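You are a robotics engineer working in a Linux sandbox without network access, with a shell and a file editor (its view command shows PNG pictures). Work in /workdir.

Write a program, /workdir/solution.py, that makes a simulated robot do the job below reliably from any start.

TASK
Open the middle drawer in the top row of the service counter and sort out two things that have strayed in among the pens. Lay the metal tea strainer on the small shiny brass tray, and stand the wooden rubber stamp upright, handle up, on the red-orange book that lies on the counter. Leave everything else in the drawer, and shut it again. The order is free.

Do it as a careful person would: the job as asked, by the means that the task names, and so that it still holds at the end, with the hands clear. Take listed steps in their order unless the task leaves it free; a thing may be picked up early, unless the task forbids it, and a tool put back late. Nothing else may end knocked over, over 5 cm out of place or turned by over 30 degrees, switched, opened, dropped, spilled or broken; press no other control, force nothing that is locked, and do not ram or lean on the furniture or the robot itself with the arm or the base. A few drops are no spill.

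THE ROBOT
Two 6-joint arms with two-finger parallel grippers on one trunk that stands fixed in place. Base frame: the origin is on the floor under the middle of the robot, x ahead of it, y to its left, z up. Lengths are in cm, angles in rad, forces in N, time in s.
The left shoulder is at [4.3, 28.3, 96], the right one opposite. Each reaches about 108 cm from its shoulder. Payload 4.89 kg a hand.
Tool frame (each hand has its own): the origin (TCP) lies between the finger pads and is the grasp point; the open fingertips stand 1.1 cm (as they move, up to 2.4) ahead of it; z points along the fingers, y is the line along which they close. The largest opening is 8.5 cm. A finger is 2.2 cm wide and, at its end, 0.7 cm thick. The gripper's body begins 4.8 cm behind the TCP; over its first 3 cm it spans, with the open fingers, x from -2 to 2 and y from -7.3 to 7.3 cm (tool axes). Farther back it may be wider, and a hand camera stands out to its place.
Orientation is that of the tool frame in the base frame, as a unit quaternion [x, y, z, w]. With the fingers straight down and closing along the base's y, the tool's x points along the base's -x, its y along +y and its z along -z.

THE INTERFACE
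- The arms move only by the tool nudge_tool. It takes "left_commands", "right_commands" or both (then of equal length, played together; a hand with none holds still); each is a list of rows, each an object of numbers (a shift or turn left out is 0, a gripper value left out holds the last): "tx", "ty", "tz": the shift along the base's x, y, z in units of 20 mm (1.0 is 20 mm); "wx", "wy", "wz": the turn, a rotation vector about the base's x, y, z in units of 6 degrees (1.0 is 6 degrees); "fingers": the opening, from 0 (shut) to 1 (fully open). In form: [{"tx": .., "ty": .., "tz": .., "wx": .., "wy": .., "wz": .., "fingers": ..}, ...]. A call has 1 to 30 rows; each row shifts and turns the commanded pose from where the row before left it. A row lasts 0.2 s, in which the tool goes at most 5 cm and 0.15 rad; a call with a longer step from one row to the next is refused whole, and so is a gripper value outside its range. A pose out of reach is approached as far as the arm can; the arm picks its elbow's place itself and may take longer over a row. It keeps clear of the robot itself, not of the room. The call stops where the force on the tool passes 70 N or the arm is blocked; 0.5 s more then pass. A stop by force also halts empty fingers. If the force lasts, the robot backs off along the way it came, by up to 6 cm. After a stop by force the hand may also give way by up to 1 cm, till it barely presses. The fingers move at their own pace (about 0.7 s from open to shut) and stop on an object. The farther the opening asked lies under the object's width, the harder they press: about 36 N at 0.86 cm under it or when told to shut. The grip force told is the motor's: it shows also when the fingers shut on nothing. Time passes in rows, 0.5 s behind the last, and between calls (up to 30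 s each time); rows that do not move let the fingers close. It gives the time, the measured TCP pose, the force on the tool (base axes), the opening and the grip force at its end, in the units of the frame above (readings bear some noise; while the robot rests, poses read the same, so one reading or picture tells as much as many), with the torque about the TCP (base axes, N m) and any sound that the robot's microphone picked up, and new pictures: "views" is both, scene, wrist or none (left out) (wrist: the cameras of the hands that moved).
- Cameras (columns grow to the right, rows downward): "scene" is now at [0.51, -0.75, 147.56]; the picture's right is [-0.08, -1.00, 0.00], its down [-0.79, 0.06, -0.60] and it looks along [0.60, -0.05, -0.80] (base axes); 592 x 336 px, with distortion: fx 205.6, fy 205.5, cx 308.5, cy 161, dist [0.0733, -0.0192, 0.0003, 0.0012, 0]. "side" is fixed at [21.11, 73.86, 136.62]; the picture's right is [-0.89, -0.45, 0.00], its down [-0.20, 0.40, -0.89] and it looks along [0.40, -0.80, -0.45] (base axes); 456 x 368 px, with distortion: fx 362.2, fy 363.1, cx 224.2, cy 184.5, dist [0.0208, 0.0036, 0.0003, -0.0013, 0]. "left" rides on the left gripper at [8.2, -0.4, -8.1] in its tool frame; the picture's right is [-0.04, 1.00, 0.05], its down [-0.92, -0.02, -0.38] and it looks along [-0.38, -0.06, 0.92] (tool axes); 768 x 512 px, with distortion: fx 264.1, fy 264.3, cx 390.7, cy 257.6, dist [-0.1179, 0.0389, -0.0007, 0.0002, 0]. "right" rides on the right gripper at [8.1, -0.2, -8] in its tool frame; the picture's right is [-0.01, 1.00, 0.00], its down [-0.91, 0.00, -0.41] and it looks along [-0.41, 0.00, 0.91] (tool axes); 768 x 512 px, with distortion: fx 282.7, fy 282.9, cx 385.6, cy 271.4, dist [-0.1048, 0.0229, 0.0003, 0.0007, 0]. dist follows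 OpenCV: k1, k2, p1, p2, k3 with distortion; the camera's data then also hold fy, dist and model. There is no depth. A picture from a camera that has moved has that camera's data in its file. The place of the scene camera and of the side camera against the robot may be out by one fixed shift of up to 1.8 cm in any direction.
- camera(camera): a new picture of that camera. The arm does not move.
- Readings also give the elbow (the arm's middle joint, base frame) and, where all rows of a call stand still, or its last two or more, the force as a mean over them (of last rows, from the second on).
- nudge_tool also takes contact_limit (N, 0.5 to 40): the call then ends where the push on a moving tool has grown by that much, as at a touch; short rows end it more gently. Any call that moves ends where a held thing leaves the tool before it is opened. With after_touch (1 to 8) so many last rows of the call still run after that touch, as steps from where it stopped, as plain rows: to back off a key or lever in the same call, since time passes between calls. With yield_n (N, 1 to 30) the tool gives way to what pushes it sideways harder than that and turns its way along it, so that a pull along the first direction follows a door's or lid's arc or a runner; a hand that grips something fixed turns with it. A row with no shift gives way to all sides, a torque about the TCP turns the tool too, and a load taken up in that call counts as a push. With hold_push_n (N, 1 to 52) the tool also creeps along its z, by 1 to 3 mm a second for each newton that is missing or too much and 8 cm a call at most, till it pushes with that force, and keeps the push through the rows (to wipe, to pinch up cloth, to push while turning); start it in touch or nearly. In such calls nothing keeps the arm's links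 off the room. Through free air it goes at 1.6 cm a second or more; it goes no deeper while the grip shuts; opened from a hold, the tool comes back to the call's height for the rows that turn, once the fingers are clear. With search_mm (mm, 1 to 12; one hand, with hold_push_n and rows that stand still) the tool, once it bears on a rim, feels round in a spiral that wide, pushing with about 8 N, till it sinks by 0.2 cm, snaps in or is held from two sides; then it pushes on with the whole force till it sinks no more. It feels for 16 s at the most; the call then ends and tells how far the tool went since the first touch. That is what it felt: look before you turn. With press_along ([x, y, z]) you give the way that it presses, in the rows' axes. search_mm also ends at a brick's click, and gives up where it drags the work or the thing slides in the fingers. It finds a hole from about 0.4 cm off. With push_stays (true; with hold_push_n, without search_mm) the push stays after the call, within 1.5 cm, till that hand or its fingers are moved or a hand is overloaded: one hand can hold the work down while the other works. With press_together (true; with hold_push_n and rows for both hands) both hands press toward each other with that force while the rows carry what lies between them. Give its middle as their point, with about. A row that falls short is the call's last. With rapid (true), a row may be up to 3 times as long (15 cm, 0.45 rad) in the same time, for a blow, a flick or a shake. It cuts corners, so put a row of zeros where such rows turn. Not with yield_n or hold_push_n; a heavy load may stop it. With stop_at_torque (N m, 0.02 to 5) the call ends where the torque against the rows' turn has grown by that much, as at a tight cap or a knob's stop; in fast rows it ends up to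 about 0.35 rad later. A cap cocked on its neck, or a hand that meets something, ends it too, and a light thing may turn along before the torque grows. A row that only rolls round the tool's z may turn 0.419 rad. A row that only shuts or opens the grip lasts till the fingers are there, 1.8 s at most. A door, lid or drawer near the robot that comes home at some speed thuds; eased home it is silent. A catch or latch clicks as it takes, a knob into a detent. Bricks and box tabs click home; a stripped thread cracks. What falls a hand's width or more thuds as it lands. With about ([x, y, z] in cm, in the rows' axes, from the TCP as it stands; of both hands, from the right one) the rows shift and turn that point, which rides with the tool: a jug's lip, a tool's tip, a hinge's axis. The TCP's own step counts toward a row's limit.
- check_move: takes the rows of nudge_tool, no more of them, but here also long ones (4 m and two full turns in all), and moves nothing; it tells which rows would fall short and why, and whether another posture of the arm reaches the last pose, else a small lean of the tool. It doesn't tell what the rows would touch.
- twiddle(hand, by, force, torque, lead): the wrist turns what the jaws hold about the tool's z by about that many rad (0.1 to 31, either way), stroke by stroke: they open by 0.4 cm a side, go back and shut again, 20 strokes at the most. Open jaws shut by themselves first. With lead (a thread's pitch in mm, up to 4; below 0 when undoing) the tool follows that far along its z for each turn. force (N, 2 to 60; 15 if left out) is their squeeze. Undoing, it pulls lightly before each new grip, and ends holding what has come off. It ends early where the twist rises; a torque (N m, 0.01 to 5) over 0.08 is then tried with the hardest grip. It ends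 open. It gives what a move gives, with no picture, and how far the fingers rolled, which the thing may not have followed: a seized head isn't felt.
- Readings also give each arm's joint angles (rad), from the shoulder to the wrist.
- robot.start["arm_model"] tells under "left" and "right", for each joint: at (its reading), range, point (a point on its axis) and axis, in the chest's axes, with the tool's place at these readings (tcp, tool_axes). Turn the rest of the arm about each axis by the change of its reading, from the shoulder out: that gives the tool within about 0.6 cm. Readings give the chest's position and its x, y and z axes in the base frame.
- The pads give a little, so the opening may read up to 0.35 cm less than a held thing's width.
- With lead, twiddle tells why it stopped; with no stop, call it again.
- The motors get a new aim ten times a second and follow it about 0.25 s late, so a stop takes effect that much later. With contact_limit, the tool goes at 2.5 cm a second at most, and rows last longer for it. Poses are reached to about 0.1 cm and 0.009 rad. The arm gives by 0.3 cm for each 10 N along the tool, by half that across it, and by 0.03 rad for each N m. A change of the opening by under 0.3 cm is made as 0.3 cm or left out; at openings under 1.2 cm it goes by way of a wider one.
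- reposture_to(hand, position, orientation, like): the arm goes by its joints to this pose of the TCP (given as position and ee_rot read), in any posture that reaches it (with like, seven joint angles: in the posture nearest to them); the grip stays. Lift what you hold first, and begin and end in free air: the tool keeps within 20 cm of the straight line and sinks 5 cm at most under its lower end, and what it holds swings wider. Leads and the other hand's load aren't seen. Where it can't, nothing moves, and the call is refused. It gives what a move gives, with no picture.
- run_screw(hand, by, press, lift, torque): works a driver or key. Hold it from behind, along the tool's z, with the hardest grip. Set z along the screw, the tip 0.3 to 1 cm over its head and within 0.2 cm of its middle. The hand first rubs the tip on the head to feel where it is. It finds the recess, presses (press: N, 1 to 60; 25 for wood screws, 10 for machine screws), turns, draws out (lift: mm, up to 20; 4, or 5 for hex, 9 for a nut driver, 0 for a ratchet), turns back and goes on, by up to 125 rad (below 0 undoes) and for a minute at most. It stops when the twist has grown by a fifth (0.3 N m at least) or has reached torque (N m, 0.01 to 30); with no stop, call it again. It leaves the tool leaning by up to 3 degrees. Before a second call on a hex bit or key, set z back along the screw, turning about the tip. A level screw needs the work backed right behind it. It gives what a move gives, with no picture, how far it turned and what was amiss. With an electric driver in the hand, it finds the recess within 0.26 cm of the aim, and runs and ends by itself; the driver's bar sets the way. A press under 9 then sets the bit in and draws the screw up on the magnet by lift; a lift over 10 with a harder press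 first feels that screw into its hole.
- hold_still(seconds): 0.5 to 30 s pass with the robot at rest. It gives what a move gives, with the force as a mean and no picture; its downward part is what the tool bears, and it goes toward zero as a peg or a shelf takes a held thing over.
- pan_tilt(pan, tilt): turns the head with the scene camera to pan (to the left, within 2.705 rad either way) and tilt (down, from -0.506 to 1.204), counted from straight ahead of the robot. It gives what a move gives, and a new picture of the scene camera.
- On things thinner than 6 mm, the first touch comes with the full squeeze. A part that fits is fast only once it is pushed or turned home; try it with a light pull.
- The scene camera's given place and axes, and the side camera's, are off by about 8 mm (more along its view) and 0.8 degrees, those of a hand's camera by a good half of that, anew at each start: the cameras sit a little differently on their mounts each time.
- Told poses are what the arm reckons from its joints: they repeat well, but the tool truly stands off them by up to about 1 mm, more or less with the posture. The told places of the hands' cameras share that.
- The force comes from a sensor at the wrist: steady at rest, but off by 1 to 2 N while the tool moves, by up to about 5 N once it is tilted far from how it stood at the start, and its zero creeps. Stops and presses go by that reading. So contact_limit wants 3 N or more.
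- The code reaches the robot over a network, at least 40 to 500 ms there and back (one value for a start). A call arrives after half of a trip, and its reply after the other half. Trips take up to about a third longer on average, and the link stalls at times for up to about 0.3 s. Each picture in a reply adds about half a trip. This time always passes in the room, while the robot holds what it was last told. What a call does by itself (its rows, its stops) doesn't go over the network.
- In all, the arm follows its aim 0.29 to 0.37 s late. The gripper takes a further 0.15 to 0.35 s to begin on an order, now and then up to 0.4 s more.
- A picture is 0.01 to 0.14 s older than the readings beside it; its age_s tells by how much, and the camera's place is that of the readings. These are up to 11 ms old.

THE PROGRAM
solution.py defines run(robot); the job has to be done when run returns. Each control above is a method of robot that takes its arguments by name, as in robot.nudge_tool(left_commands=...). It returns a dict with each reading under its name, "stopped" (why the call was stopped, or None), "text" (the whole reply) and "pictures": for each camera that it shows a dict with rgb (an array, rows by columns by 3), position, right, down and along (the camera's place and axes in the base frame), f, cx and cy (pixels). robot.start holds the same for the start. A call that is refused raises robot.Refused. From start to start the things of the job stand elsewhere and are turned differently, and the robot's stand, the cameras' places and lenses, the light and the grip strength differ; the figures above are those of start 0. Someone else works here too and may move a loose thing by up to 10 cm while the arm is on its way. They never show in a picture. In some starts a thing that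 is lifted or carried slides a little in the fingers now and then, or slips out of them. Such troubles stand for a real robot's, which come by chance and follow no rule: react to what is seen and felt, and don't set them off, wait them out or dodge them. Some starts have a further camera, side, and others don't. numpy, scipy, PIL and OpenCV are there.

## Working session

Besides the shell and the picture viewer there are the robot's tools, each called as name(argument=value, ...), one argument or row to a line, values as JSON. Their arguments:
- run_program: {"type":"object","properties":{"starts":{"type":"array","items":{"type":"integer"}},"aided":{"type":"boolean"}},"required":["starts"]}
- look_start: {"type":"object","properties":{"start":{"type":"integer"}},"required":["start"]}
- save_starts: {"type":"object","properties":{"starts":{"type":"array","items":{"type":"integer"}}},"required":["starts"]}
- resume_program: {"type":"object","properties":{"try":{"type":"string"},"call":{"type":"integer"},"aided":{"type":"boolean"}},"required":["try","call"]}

Start 0 reads:
time_s: 0.0
left_position: [51.15, 22.85, 112.03]
left_ee_rot: [0.0, 1.0, 0.0, 0.0]
left_force: [0.0, 0.0, 0.0]
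left_torque: [0.0, 0.0, 0.0]
left_width: 8.52
left_finger_force: 0.1
left_joint angles: [0.124, -0.045, 0.0, 1.674, 1.627, 1.571, 0.124]
left_elbow: [3.98, 41.5, 138.51]
right_position: [53.56, -16.62, 116.19]
right_ee_rot: [0.0, 1.0, 0.0, 0.0]
right_force: [0.0, 0.0, 0.0]
right_torque: [0.0, 0.0, 0.0]
right_width: 8.52
right_finger_force: 0.1
right_joint angles: [0.239, 0.072, 0.0, 1.449, 1.52, 1.571, 0.239]
right_elbow: [8.79, -40.59, 138.41]
chest position: [-0.01, -0.0, 95.99]
chest axes: [[1.0, 0.0, 0.0], [0.0, 1.0, 0.0], [0.0, 0.0, 1.0]]
head pan, tilt: [-0.082, 0.923]
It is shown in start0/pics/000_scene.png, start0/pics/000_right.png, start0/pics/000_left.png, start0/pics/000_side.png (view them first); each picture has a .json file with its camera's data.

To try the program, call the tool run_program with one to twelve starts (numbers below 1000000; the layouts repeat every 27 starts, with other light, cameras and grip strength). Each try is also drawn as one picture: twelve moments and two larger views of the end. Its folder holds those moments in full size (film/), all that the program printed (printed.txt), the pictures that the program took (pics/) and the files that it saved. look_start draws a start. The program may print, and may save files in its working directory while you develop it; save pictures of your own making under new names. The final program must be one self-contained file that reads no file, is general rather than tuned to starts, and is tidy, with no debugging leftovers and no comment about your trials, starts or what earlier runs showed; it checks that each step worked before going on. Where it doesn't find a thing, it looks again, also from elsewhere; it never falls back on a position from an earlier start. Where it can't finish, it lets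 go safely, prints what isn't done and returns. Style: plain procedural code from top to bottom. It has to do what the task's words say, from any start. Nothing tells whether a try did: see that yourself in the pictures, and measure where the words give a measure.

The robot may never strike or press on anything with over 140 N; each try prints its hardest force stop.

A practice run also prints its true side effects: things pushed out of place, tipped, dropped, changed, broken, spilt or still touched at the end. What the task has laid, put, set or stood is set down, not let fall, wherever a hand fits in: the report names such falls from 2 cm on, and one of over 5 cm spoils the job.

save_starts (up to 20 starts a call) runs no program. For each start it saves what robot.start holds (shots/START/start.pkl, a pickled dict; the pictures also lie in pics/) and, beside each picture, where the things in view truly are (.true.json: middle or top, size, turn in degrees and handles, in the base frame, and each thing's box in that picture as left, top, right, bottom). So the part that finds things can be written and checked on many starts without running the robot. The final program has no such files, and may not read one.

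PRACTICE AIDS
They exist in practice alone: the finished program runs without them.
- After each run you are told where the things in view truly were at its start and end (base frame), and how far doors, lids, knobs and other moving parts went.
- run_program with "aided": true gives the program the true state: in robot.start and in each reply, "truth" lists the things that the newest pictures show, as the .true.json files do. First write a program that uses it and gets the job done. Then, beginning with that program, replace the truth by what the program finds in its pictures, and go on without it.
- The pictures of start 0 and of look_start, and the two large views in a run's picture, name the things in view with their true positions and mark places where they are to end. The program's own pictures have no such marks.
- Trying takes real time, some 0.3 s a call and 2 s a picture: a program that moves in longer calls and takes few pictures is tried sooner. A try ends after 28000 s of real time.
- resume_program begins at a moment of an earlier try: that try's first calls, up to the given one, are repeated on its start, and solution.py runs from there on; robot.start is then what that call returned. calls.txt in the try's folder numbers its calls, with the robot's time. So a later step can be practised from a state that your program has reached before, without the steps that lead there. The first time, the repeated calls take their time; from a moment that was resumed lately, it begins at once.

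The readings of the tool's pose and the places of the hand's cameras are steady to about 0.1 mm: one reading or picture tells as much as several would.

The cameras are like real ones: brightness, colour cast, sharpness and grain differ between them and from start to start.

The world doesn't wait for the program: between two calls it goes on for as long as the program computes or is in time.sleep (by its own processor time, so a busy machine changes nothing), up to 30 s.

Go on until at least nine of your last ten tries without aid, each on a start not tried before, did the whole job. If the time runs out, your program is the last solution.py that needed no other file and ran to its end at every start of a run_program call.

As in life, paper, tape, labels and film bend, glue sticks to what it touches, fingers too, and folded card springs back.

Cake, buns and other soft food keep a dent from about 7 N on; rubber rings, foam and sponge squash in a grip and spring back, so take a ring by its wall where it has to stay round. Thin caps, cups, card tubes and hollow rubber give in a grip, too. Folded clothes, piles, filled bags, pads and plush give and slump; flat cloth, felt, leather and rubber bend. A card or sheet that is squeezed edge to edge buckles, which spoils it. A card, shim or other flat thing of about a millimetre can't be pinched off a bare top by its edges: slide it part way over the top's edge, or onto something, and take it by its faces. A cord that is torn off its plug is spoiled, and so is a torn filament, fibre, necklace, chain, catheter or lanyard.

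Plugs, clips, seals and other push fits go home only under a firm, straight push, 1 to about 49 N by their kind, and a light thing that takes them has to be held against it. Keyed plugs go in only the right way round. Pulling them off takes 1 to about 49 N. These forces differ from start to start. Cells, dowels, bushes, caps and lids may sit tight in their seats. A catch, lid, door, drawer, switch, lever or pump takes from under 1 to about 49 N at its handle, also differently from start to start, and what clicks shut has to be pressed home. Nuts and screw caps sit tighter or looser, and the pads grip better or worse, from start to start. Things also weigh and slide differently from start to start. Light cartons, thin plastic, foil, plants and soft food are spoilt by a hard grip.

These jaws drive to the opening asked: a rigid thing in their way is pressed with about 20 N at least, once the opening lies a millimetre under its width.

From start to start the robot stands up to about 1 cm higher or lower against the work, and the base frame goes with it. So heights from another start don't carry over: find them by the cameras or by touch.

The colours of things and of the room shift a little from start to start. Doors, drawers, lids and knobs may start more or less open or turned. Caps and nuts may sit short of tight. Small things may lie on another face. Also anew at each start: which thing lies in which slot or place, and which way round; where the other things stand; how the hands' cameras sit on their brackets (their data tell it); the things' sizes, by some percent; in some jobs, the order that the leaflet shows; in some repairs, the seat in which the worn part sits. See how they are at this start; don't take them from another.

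```bash
cd /workdir; ls -laR . | head -50; for f in start0/pics/*.json; do echo $f; cat $f; echo; done; nproc; free -g; python3 -c "import cv2, numpy, scipy; print(cv2.__version__, numpy.__version__, scipy.__version__)"; pip list 2>/dev/null
```

```text
.:
total 16
drwxr-xr-x  4 agent agent 4096 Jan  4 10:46 .
drwxr-xr-x 22 root  root  4096 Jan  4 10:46 ..
drwxr-xr-x  2 agent agent 4096 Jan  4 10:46 pics
drwxr-xr-x  3 agent agent 4096 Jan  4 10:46 start0

./pics:
total 8
drwxr-xr-x 2 agent agent 4096 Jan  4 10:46 .
drwxr-xr-x 4 agent agent 4096 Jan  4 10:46 ..

./start0:
total 12
drwxr-xr-x 3 agent agent 4096 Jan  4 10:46 .
drwxr-xr-x 4 agent agent 4096 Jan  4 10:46 ..
drwxr-xr-x 2 agent agent 4096 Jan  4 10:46 pics

./start0/pics:
total 1592
drwxr-xr-x 2 agent agent   4096 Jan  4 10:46 .
drwxr-xr-x 3 agent agent   4096 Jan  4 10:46 ..
-rw-r--r-- 1 agent agent    274 Jan  1  1970 000_left.json
-rw-r--r-- 1 agent agent 556590 Jan  1  1970 000_left.png
-rw-r--r-- 1 agent agent    273 Jan  1  1970 000_right.json
-rw-r--r-- 1 agent agent 533480 Jan  1  1970 000_right.png
-rw-r--r-- 1 agent agent    274 Jan  1  1970 000_scene.json
-rw-r--r-- 1 agent agent 277413 Jan  1  1970 000_scene.png
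-rw-r--r-- 1 agent agent    275 Jan  1  1970 000_side.json
-rw-r--r-- 1 agent agent 230851 Jan  1  1970 000_side.png
start0/pics/000_left.json
{"position": [42.92, 22.51, 120.1], "right": [0.0398, 0.9981, -0.0477], "down": [0.9241, -0.0187, 0.3817], "along": [0.3801, -0.0592, -0.923], "f": 264.1, "cx": 390.7, "cy": 257.6, "fy": 264.3, "dist": [-0.1179, 0.0389, -0.0007, 0.0002, 0], "model": "radial", "age_s": 0.02}
start0/pics/000_right.json
{"position": [45.51, -16.76, 124.2], "right": [0.0039, 1.0, -0.0026], "down": [0.9131, -0.0025, 0.4079], "along": [0.4079, -0.0039, -0.9131], "f": 282.7, "cx": 385.6, "cy": 271.4, "fy": 282.9, "dist": [-0.1048, 0.0229, 0.0003, 0.0007, 0], "model": "radial", "age_s": 0.048}
start0/pics/000_scene.json
{"position": [0.51, -0.75, 147.56], "right": [-0.0815, -0.9967, 0.0], "down": [-0.7947, 0.0649, -0.6035], "along": [0.6015, -0.0492, -0.7974], "f": 205.6, "cx": 308.5, "cy": 161.0, "fy": 205.5, "dist": [0.0733, -0.0192, 0.0003, 0.0012, 0], "model": "radial", "age_s": 0.031}
start0/pics/000_side.json
{"position": [21.11, 73.86, 136.62], "right": [-0.8918, -0.4524, 0.0], "down": [-0.2048, 0.4038, -0.8916], "along": [0.4034, -0.7952, -0.4527], "f": 362.2, "cx": 224.2, "cy": 184.5, "fy": 363.1, "dist": [0.0208, 0.0036, 0.0003, -0.0013, 0], "model": "radial", "age_s": 0.034}
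2
               total        used        free      shared  buff/cache   available
Mem:               3           0           3           0           0           3
Swap:              0           0           0
4.12.0 2.3.5 1.16.1
```

View /workdir/start0/pics/000_scene.png

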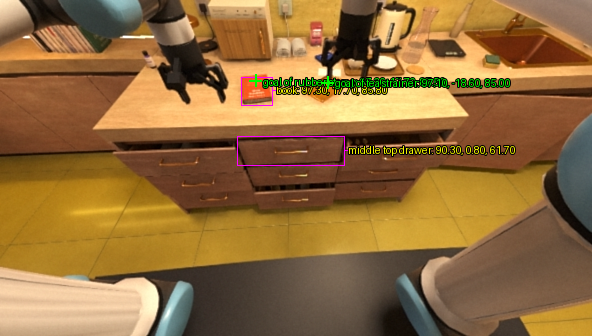

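View /workdir/start0/pics/000_right.png

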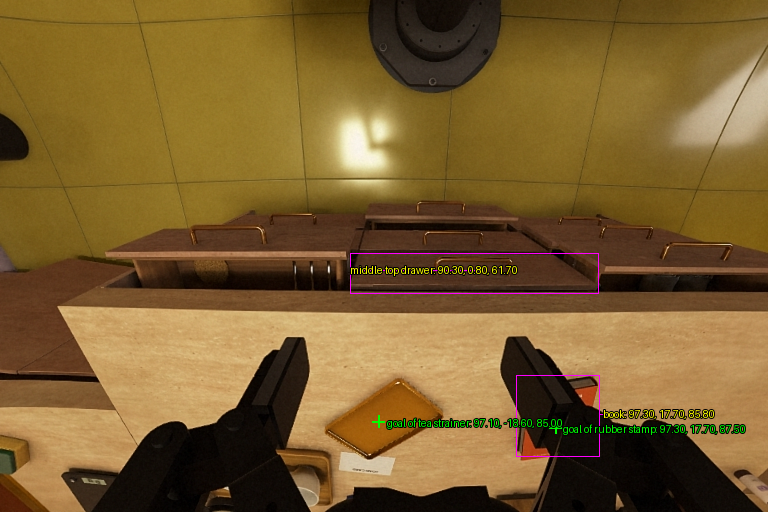

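View /workdir/start0/pics/000_left.png

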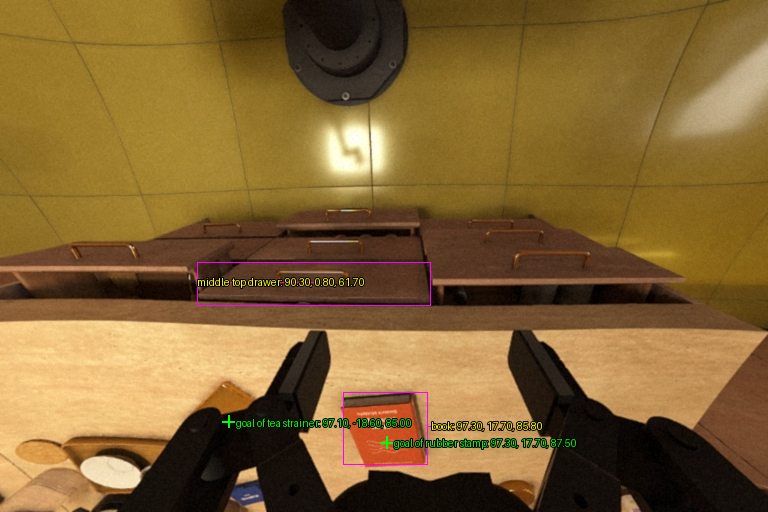

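View /workdir/start0/pics/000_side.png

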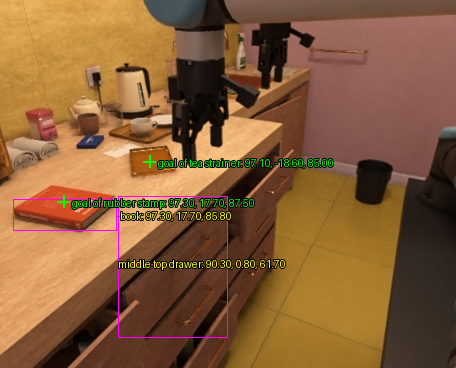

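save_starts(
  starts=[0,1,2,3,4,5,6,7,8,9,10,11,12,13,14,15,16,17,18,19],
)

```text
shots/0: start.pkl, pics/000_scene.true.json, pics/000_right.true.json, pics/000_left.true.json, pics/000_side.true.json
shots/1: start.pkl, pics/000_scene.true.json, pics/000_right.true.json, pics/000_left.true.json, pics/000_side.true.json
shots/2: start.pkl, pics/000_scene.true.json, pics/000_right.true.json, pics/000_left.true.json, pics/000_side.true.json
shots/3: start.pkl, pics/000_scene.true.json, pics/000_right.true.json, pics/000_left.true.json, pics/000_side.true.json
shots/4: start.pkl, pics/000_scene.true.json, pics/000_right.true.json, pics/000_left.true.json, pics/000_side.true.json
shots/5: start.pkl, pics/000_scene.true.json, pics/000_right.true.json, pics/000_left.true.json, pics/000_side.true.json
shots/6: start.pkl, pics/000_scene.true.json, pics/000_right.true.json, pics/000_left.true.json, pics/000_side.true.json
shots/7: start.pkl, pics/000_scene.true.json, pics/000_right.true.json, pics/000_left.true.json, pics/000_side.true.json
shots/8: start.pkl, pics/000_scene.true.json, pics/000_right.true.json, pics/000_left.true.json, pics/000_side.true.json
shots/9: start.pkl, pics/000_scene.true.json, pics/000_right.true.json, pics/000_left.true.json, pics/000_side.true.json
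shots/10: start.pkl, pics/000_scene.true.json, pics/000_right.true.json, pics/000_left.true.json, pics/000_side.true.json
shots/11: start.pkl, pics/000_scene.true.json, pics/000_right.true.json, pics/000_left.true.json, pics/000_side.true.json
shots/12: start.pkl, pics/000_scene.true.json, pics/000_right.true.json, pics/000_left.true.json, pics/000_side.true.json
shots/13: start.pkl, pics/000_scene.true.json, pics/000_right.true.json, pics/000_left.true.json, pics/000_side.true.json
shots/14: start.pkl, pics/000_scene.true.json, pics/000_right.true.json, pics/000_left.true.json, pics/000_side.true.json
shots/15: start.pkl, pics/000_scene.true.json, pics/000_right.true.json, pics/000_left.true.json, pics/000_side.true.json
shots/16: start.pkl, pics/000_scene.true.json, pics/000_right.true.json, pics/000_left.true.json, pics/000_side.true.json
shots/17: start.pkl, pics/000_scene.true.json, pics/000_right.true.json, pics/000_left.true.json, pics/000_side.true.json
shots/18: start.pkl, pics/000_scene.true.json, pics/000_right.true.json, pics/000_left.true.json, pics/000_side.true.json
shots/19: start.pkl, pics/000_scene.true.json, pics/000_right.true.json, pics/000_left.true.json, pics/000_side.true.json
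```

```bash
cd /workdir; ls -R shots/0; for f in shots/0/pics/*.true.json; do echo $f; cat $f; echo; done; python3 -c "
import pickle
d=pickle.load(open('shots/0/start.pkl','rb'))
for k,v in d.items():
    if k=='pictures':
        for c,p in v.items(): print(c,{a:(b if a!='rgb' else b.shape) for a,b in p.items()})
    else: print(k,repr(v))
"
```

```text
shots/0:
pics
start.pkl

shots/0/pics:
000_left.json
000_left.png
000_left.true.json
000_right.json
000_right.png
000_right.true.json
000_scene.json
000_scene.png
000_scene.true.json
000_side.json
000_side.png
000_side.true.json
shots/0/pics/000_left.true.json
{"time_s": 0.0, "things": [{"name": "middle top drawer", "centre": [90.3, 0.8, 61.7], "handles": [[67.3, 1.0, 68.9]], "moves": "slides", "axis": [-1.0, 0.01, 0.0], "now": 0.0, "shut_open": [0.0, 40.0], "box": [197, 262, 430, 305]}, {"name": "book", "centre": [97.3, 17.7, 85.8], "size": [2.3, 13.9, 21.0], "yaw": -81.0, "tilt": 90, "foot_top_z": [84.6, 86.9], "box": [343, 392, 427, 464]}, {"name": "brass tray", "top": [97.1, -18.6, 85.0], "size": [21.4, 13.4], "yaw": -47.0}]}
shots/0/pics/000_right.true.json
{"time_s": 0.0, "things": [{"name": "middle top drawer", "centre": [90.3, 0.8, 61.7], "handles": [[67.3, 1.0, 68.9]], "moves": "slides", "axis": [-1.0, 0.01, 0.0], "now": 0.0, "shut_open": [0.0, 40.0], "box": [350, 253, 598, 293]}, {"name": "book", "centre": [97.3, 17.7, 85.8], "size": [2.3, 13.9, 21.0], "yaw": -81.0, "tilt": 90, "foot_top_z": [84.6, 86.9], "box": [516, 375, 599, 456]}, {"name": "brass tray", "top": [97.1, -18.6, 85.0], "size": [21.4, 13.4], "yaw": -47.0}]}
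shots/0/pics/000_scene.true.json
{"time_s": 0.0, "things": [{"name": "middle top drawer", "centre": [90.3, 0.8, 61.7], "handles": [[67.3, 1.0, 68.9]], "moves": "slides", "axis": [-1.0, 0.01, 0.0], "now": 0.0, "shut_open": [0.0, 40.0], "box": [237, 136, 344, 165]}, {"name": "book", "centre": [97.3, 17.7, 85.8], "size": [2.3, 13.9, 21.0], "yaw": -81.0, "tilt": 90, "foot_top_z": [84.6, 86.9], "box": [241, 77, 272, 105]}, {"name": "brass tray", "top": [97.1, -18.6, 85.0], "size": [21.4, 13.4], "yaw": -47.0}]}
shots/0/pics/000_side.true.json
{"time_s": 0.0, "things": [{"name": "middle top drawer", "centre": [90.3, 0.8, 61.7], "handles": [[67.3, 1.0, 68.9]], "moves": "slides", "axis": [-1.0, 0.01, 0.0], "now": 0.0, "shut_open": [0.0, 40.0], "box": [118, 196, 227, 337]}, {"name": "book", "centre": [97.3, 17.7, 85.8], "size": [2.3, 13.9, 21.0], "yaw": -81.0, "tilt": 90, "foot_top_z": [84.6, 86.9], "box": [13, 199, 116, 230]}, {"name": "brass tray", "top": [97.1, -18.6, 85.0], "size": [21.4, 13.4], "yaw": -47.0}]}
stopped None
text 'time_s: 0.0\nleft_position: [51.15, 22.85, 112.03]\nleft_ee_rot: [0.0, 1.0, 0.0, 0.0]\nleft_force: [0.0, 0.0, 0.0]\nleft_torque: [0.0, 0.0, 0.0]\nleft_width: 8.52\nleft_finger_force: 0.1\nleft_joint angles: [0.124, -0.045, 0.0, 1.674, 1.627, 1.571, 0.124]\nleft_elbow: [3.98, 41.5, 138.51]\nright_position: [53.56, -16.62, 116.19]\nright_ee_rot: [0.0, 1.0, 0.0, 0.0]\nright_force: [0.0, 0.0, 0.0]\nright_torque: [0.0, 0.0, 0.0]\nright_width: 8.52\nright_finger_force: 0.1\nright_joint angles: [0.239, 0.072, 0.0, 1.449, 1.52, 1.571, 0.239]\nright_elbow: [8.79, -40.59, 138.41]\nchest position: [-0.01, -0.0, 95.99]\nchest axes: [[1.0, 0.0, 0.0], [0.0, 1.0, 0.0], [0.0, 0.0, 1.0]]\nhead pan, tilt: [-0.082, 0.923]'
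time_s 0.0
left_position [51.15, 22.85, 112.03]
left_ee_rot [0.0, 1.0, 0.0, 0.0]
left_force [0.0, 0.0, 0.0]
left_torque [0.0, 0.0, 0.0]
left_width 8.52
left_finger_force 0.1
left_joint angles [0.124, -0.045, 0.0, 1.674, 1.627, 1.571, 0.124]
left_elbow [3.98, 41.5, 138.51]
right_position [53.56, -16.62, 116.19]
right_ee_rot [0.0, 1.0, 0.0, 0.0]
right_force [0.0, 0.0, 0.0]
right_torque [0.0, 0.0, 0.0]
right_width 8.52
right_finger_force 0.1
right_joint angles [0.239, 0.072, 0.0, 1.449, 1.52, 1.571, 0.239]
right_elbow [8.79, -40.59, 138.41]
chest position [-0.01, -0.0, 95.99]
chest axes [[1.0, 0.0, 0.0], [0.0, 1.0, 0.0], [0.0, 0.0, 1.0]]
head pan, tilt [-0.082, 0.923]
scene {'position': array([  0.51,  -0.75, 147.56]), 'right': array([-0.0815, -0.9967,  0.    ]), 'down': array([-0.7947,  0.0649, -0.6035]), 'along': array([ 0.6015, -0.0492, -0.7974]), 'f': 205.6, 'cx': 308.5, 'cy': 161.0, 'fy': 205.5, 'dist': array([ 0.0733, -0.0192,  0.0003,  0.0012,  0.    ]), 'model': 'radial', 'age_s': 0.031, 'rgb': (336, 592, 3)}
right {'position': array([ 45.51, -16.76, 124.2 ]), 'right': array([ 0.0039,  1.    , -0.0026]), 'down': array([ 0.9131, -0.0025,  0.4079]), 'along': array([ 0.4079, -0.0039, -0.9131]), 'f': 282.7, 'cx': 385.6, 'cy': 271.4, 'fy': 282.9, 'dist': array([-0.1048,  0.0229,  0.0003,  0.0007,  0.    ]), 'model': 'radial', 'age_s': 0.048, 'rgb': (512, 768, 3)}
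left {'position': array([ 42.92,  22.51, 120.1 ]), 'right': array([ 0.0398,  0.9981, -0.0477]), 'down': array([ 0.9241, -0.0187,  0.3817]), 'along': array([ 0.3801, -0.0592, -0.923 ]), 'f': 264.1, 'cx': 390.7, 'cy': 257.6, 'fy': 264.3, 'dist': array([-0.1179,  0.0389, -0.0007,  0.0002,  0.    ]), 'model': 'radial', 'age_s': 0.02, 'rgb': (512, 768, 3)}
side {'position': array([ 21.11,  73.86, 136.62]), 'right': array([-0.8918, -0.4524,  0.    ]), 'down': array([-0.2048,  0.4038, -0.8916]), 'along': array([ 0.4034, -0.7952, -0.4527]), 'f': 362.2, 'cx': 224.2, 'cy': 184.5, 'fy': 363.1, 'dist': array([ 0.0208,  0.0036,  0.0003, -0.0013,  0.    ]), 'model': 'radial', 'age_s': 0.034, 'rgb': (368, 456, 3)}
arm_model {'left': {'at': [0.12409, -0.04555, 0.0, 1.67307, 1.62717, 1.57045, 0.12427], 'range': [[-2.96706, 2.96706], [-1.65806, 1.95477], [0.0, 0.0], [0.03491, 2.86234], [-1.15192, 4.76475], [-2.96706, 2.96706], [-3.05433, 3.05433]], 'point': [[6.0, 42.0, 0.0], [4.29, 28.31, 0.0], [4.29, 28.31, 0.0], [3.99, 41.55, 42.46], [42.83, 36.7, 40.24], [41.26, 24.1, 40.24], [51.18, 22.86, 30.24]], 'axis': [[0.0, 0.0, -1.0], [0.1237, 0.9923, 0.0], [0.0, 0.0, 0.0], [0.1237, 0.9923, 0.0], [-0.1237, -0.9923, 0.0], [0.9923, -0.1237, -0.0002], [0.0002, 0.0003, 1.0]], 'slides': [False, False, False, False, False, False, False], 'tcp': [51.17, 22.86, 16.03], 'tool_axes': [[-1.0, -0.0002, 0.0002], [-0.0002, 1.0, -0.0003], [-0.0002, -0.0003, -1.0]]}, 'right': {'at': [0.23911, 0.07208, 0.0, 1.44775, 1.51966, 1.5708, 0.23911], 'range': [[-2.96706, 2.96706], [-1.65806, 1.95477], [0.0, 0.0], [0.03491, 2.86234], [-1.15192, 4.76475], [-2.96706, 2.96706], [-3.05433, 3.05433]], 'point': [[6.0, -42.0, 0.0], [2.73, -28.59, 0.0], [2.73, -28.59, 0.0], [8.81, -40.6, 42.39], [46.84, -31.33, 44.39], [43.83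, -18.99, 44.39], [53.55, -16.62, 34.38]], 'axis': [[0.0, 0.0, 1.0], [-0.2368, 0.9716, 0.0], [0.0, 0.0, 0.0], [-0.2368, 0.9716, 0.0], [0.2368, -0.9716, 0.0], [-0.9716, -0.2368, 0.0001], [-0.0001, -0.0001, -1.0]], 'slides': [False, False, False, False, False, False, False], 'tcp': [53.55, -16.62, 20.18], 'tool_axes': [[-1.0, 0.0, 0.0001], [0.0, 1.0, -0.0001], [-0.0001, -0.0001, -1.0]]}}
```

save_starts(
  starts=[20,21,22,23,24,25,26,27,28,29,30,31,32,33,34,35,36,37,38,39],
)

```text
shots/20: start.pkl, pics/000_scene.true.json, pics/000_right.true.json, pics/000_left.true.json, pics/000_side.true.json
shots/21: start.pkl, pics/000_scene.true.json, pics/000_right.true.json, pics/000_left.true.json, pics/000_side.true.json
shots/22: start.pkl, pics/000_scene.true.json, pics/000_right.true.json, pics/000_left.true.json, pics/000_side.true.json
shots/23: start.pkl, pics/000_scene.true.json, pics/000_right.true.json, pics/000_left.true.json, pics/000_side.true.json
shots/24: start.pkl, pics/000_scene.true.json, pics/000_right.true.json, pics/000_left.true.json, pics/000_side.true.json
shots/25: start.pkl, pics/000_scene.true.json, pics/000_right.true.json, pics/000_left.true.json, pics/000_side.true.json
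shots/26: start.pkl, pics/000_scene.true.json, pics/000_right.true.json, pics/000_left.true.json, pics/000_side.true.json
shots/27: start.pkl, pics/000_scene.true.json, pics/000_right.true.json, pics/000_left.true.json, pics/000_side.true.json
shots/28: start.pkl, pics/000_scene.true.json, pics/000_right.true.json, pics/000_left.true.json, pics/000_side.true.json
shots/29: start.pkl, pics/000_scene.true.json, pics/000_right.true.json, pics/000_left.true.json, pics/000_side.true.json
shots/30: start.pkl, pics/000_scene.true.json, pics/000_right.true.json, pics/000_left.true.json, pics/000_side.true.json
shots/31: start.pkl, pics/000_scene.true.json, pics/000_right.true.json, pics/000_left.true.json, pics/000_side.true.json
shots/32: start.pkl, pics/000_scene.true.json, pics/000_right.true.json, pics/000_left.true.json, pics/000_side.true.json
shots/33: start.pkl, pics/000_scene.true.json, pics/000_right.true.json, pics/000_left.true.json, pics/000_side.true.json
shots/34: start.pkl, pics/000_scene.true.json, pics/000_right.true.json, pics/000_left.true.json, pics/000_side.true.json
shots/35: start.pkl, pics/000_scene.true.json, pics/000_right.true.json, pics/000_left.true.json, pics/000_side.true.json
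shots/36: start.pkl, pics/000_scene.true.json, pics/000_right.true.json, pics/000_left.true.json, pics/000_side.true.json
shots/37: start.pkl, pics/000_scene.true.json, pics/000_right.true.json, pics/000_left.true.json, pics/000_side.true.json
shots/38: start.pkl, pics/000_scene.true.json, pics/000_right.true.json, pics/000_left.true.json, pics/000_side.true.json
shots/39: start.pkl, pics/000_scene.true.json, pics/000_right.true.json, pics/000_left.true.json, pics/000_side.true.json
```

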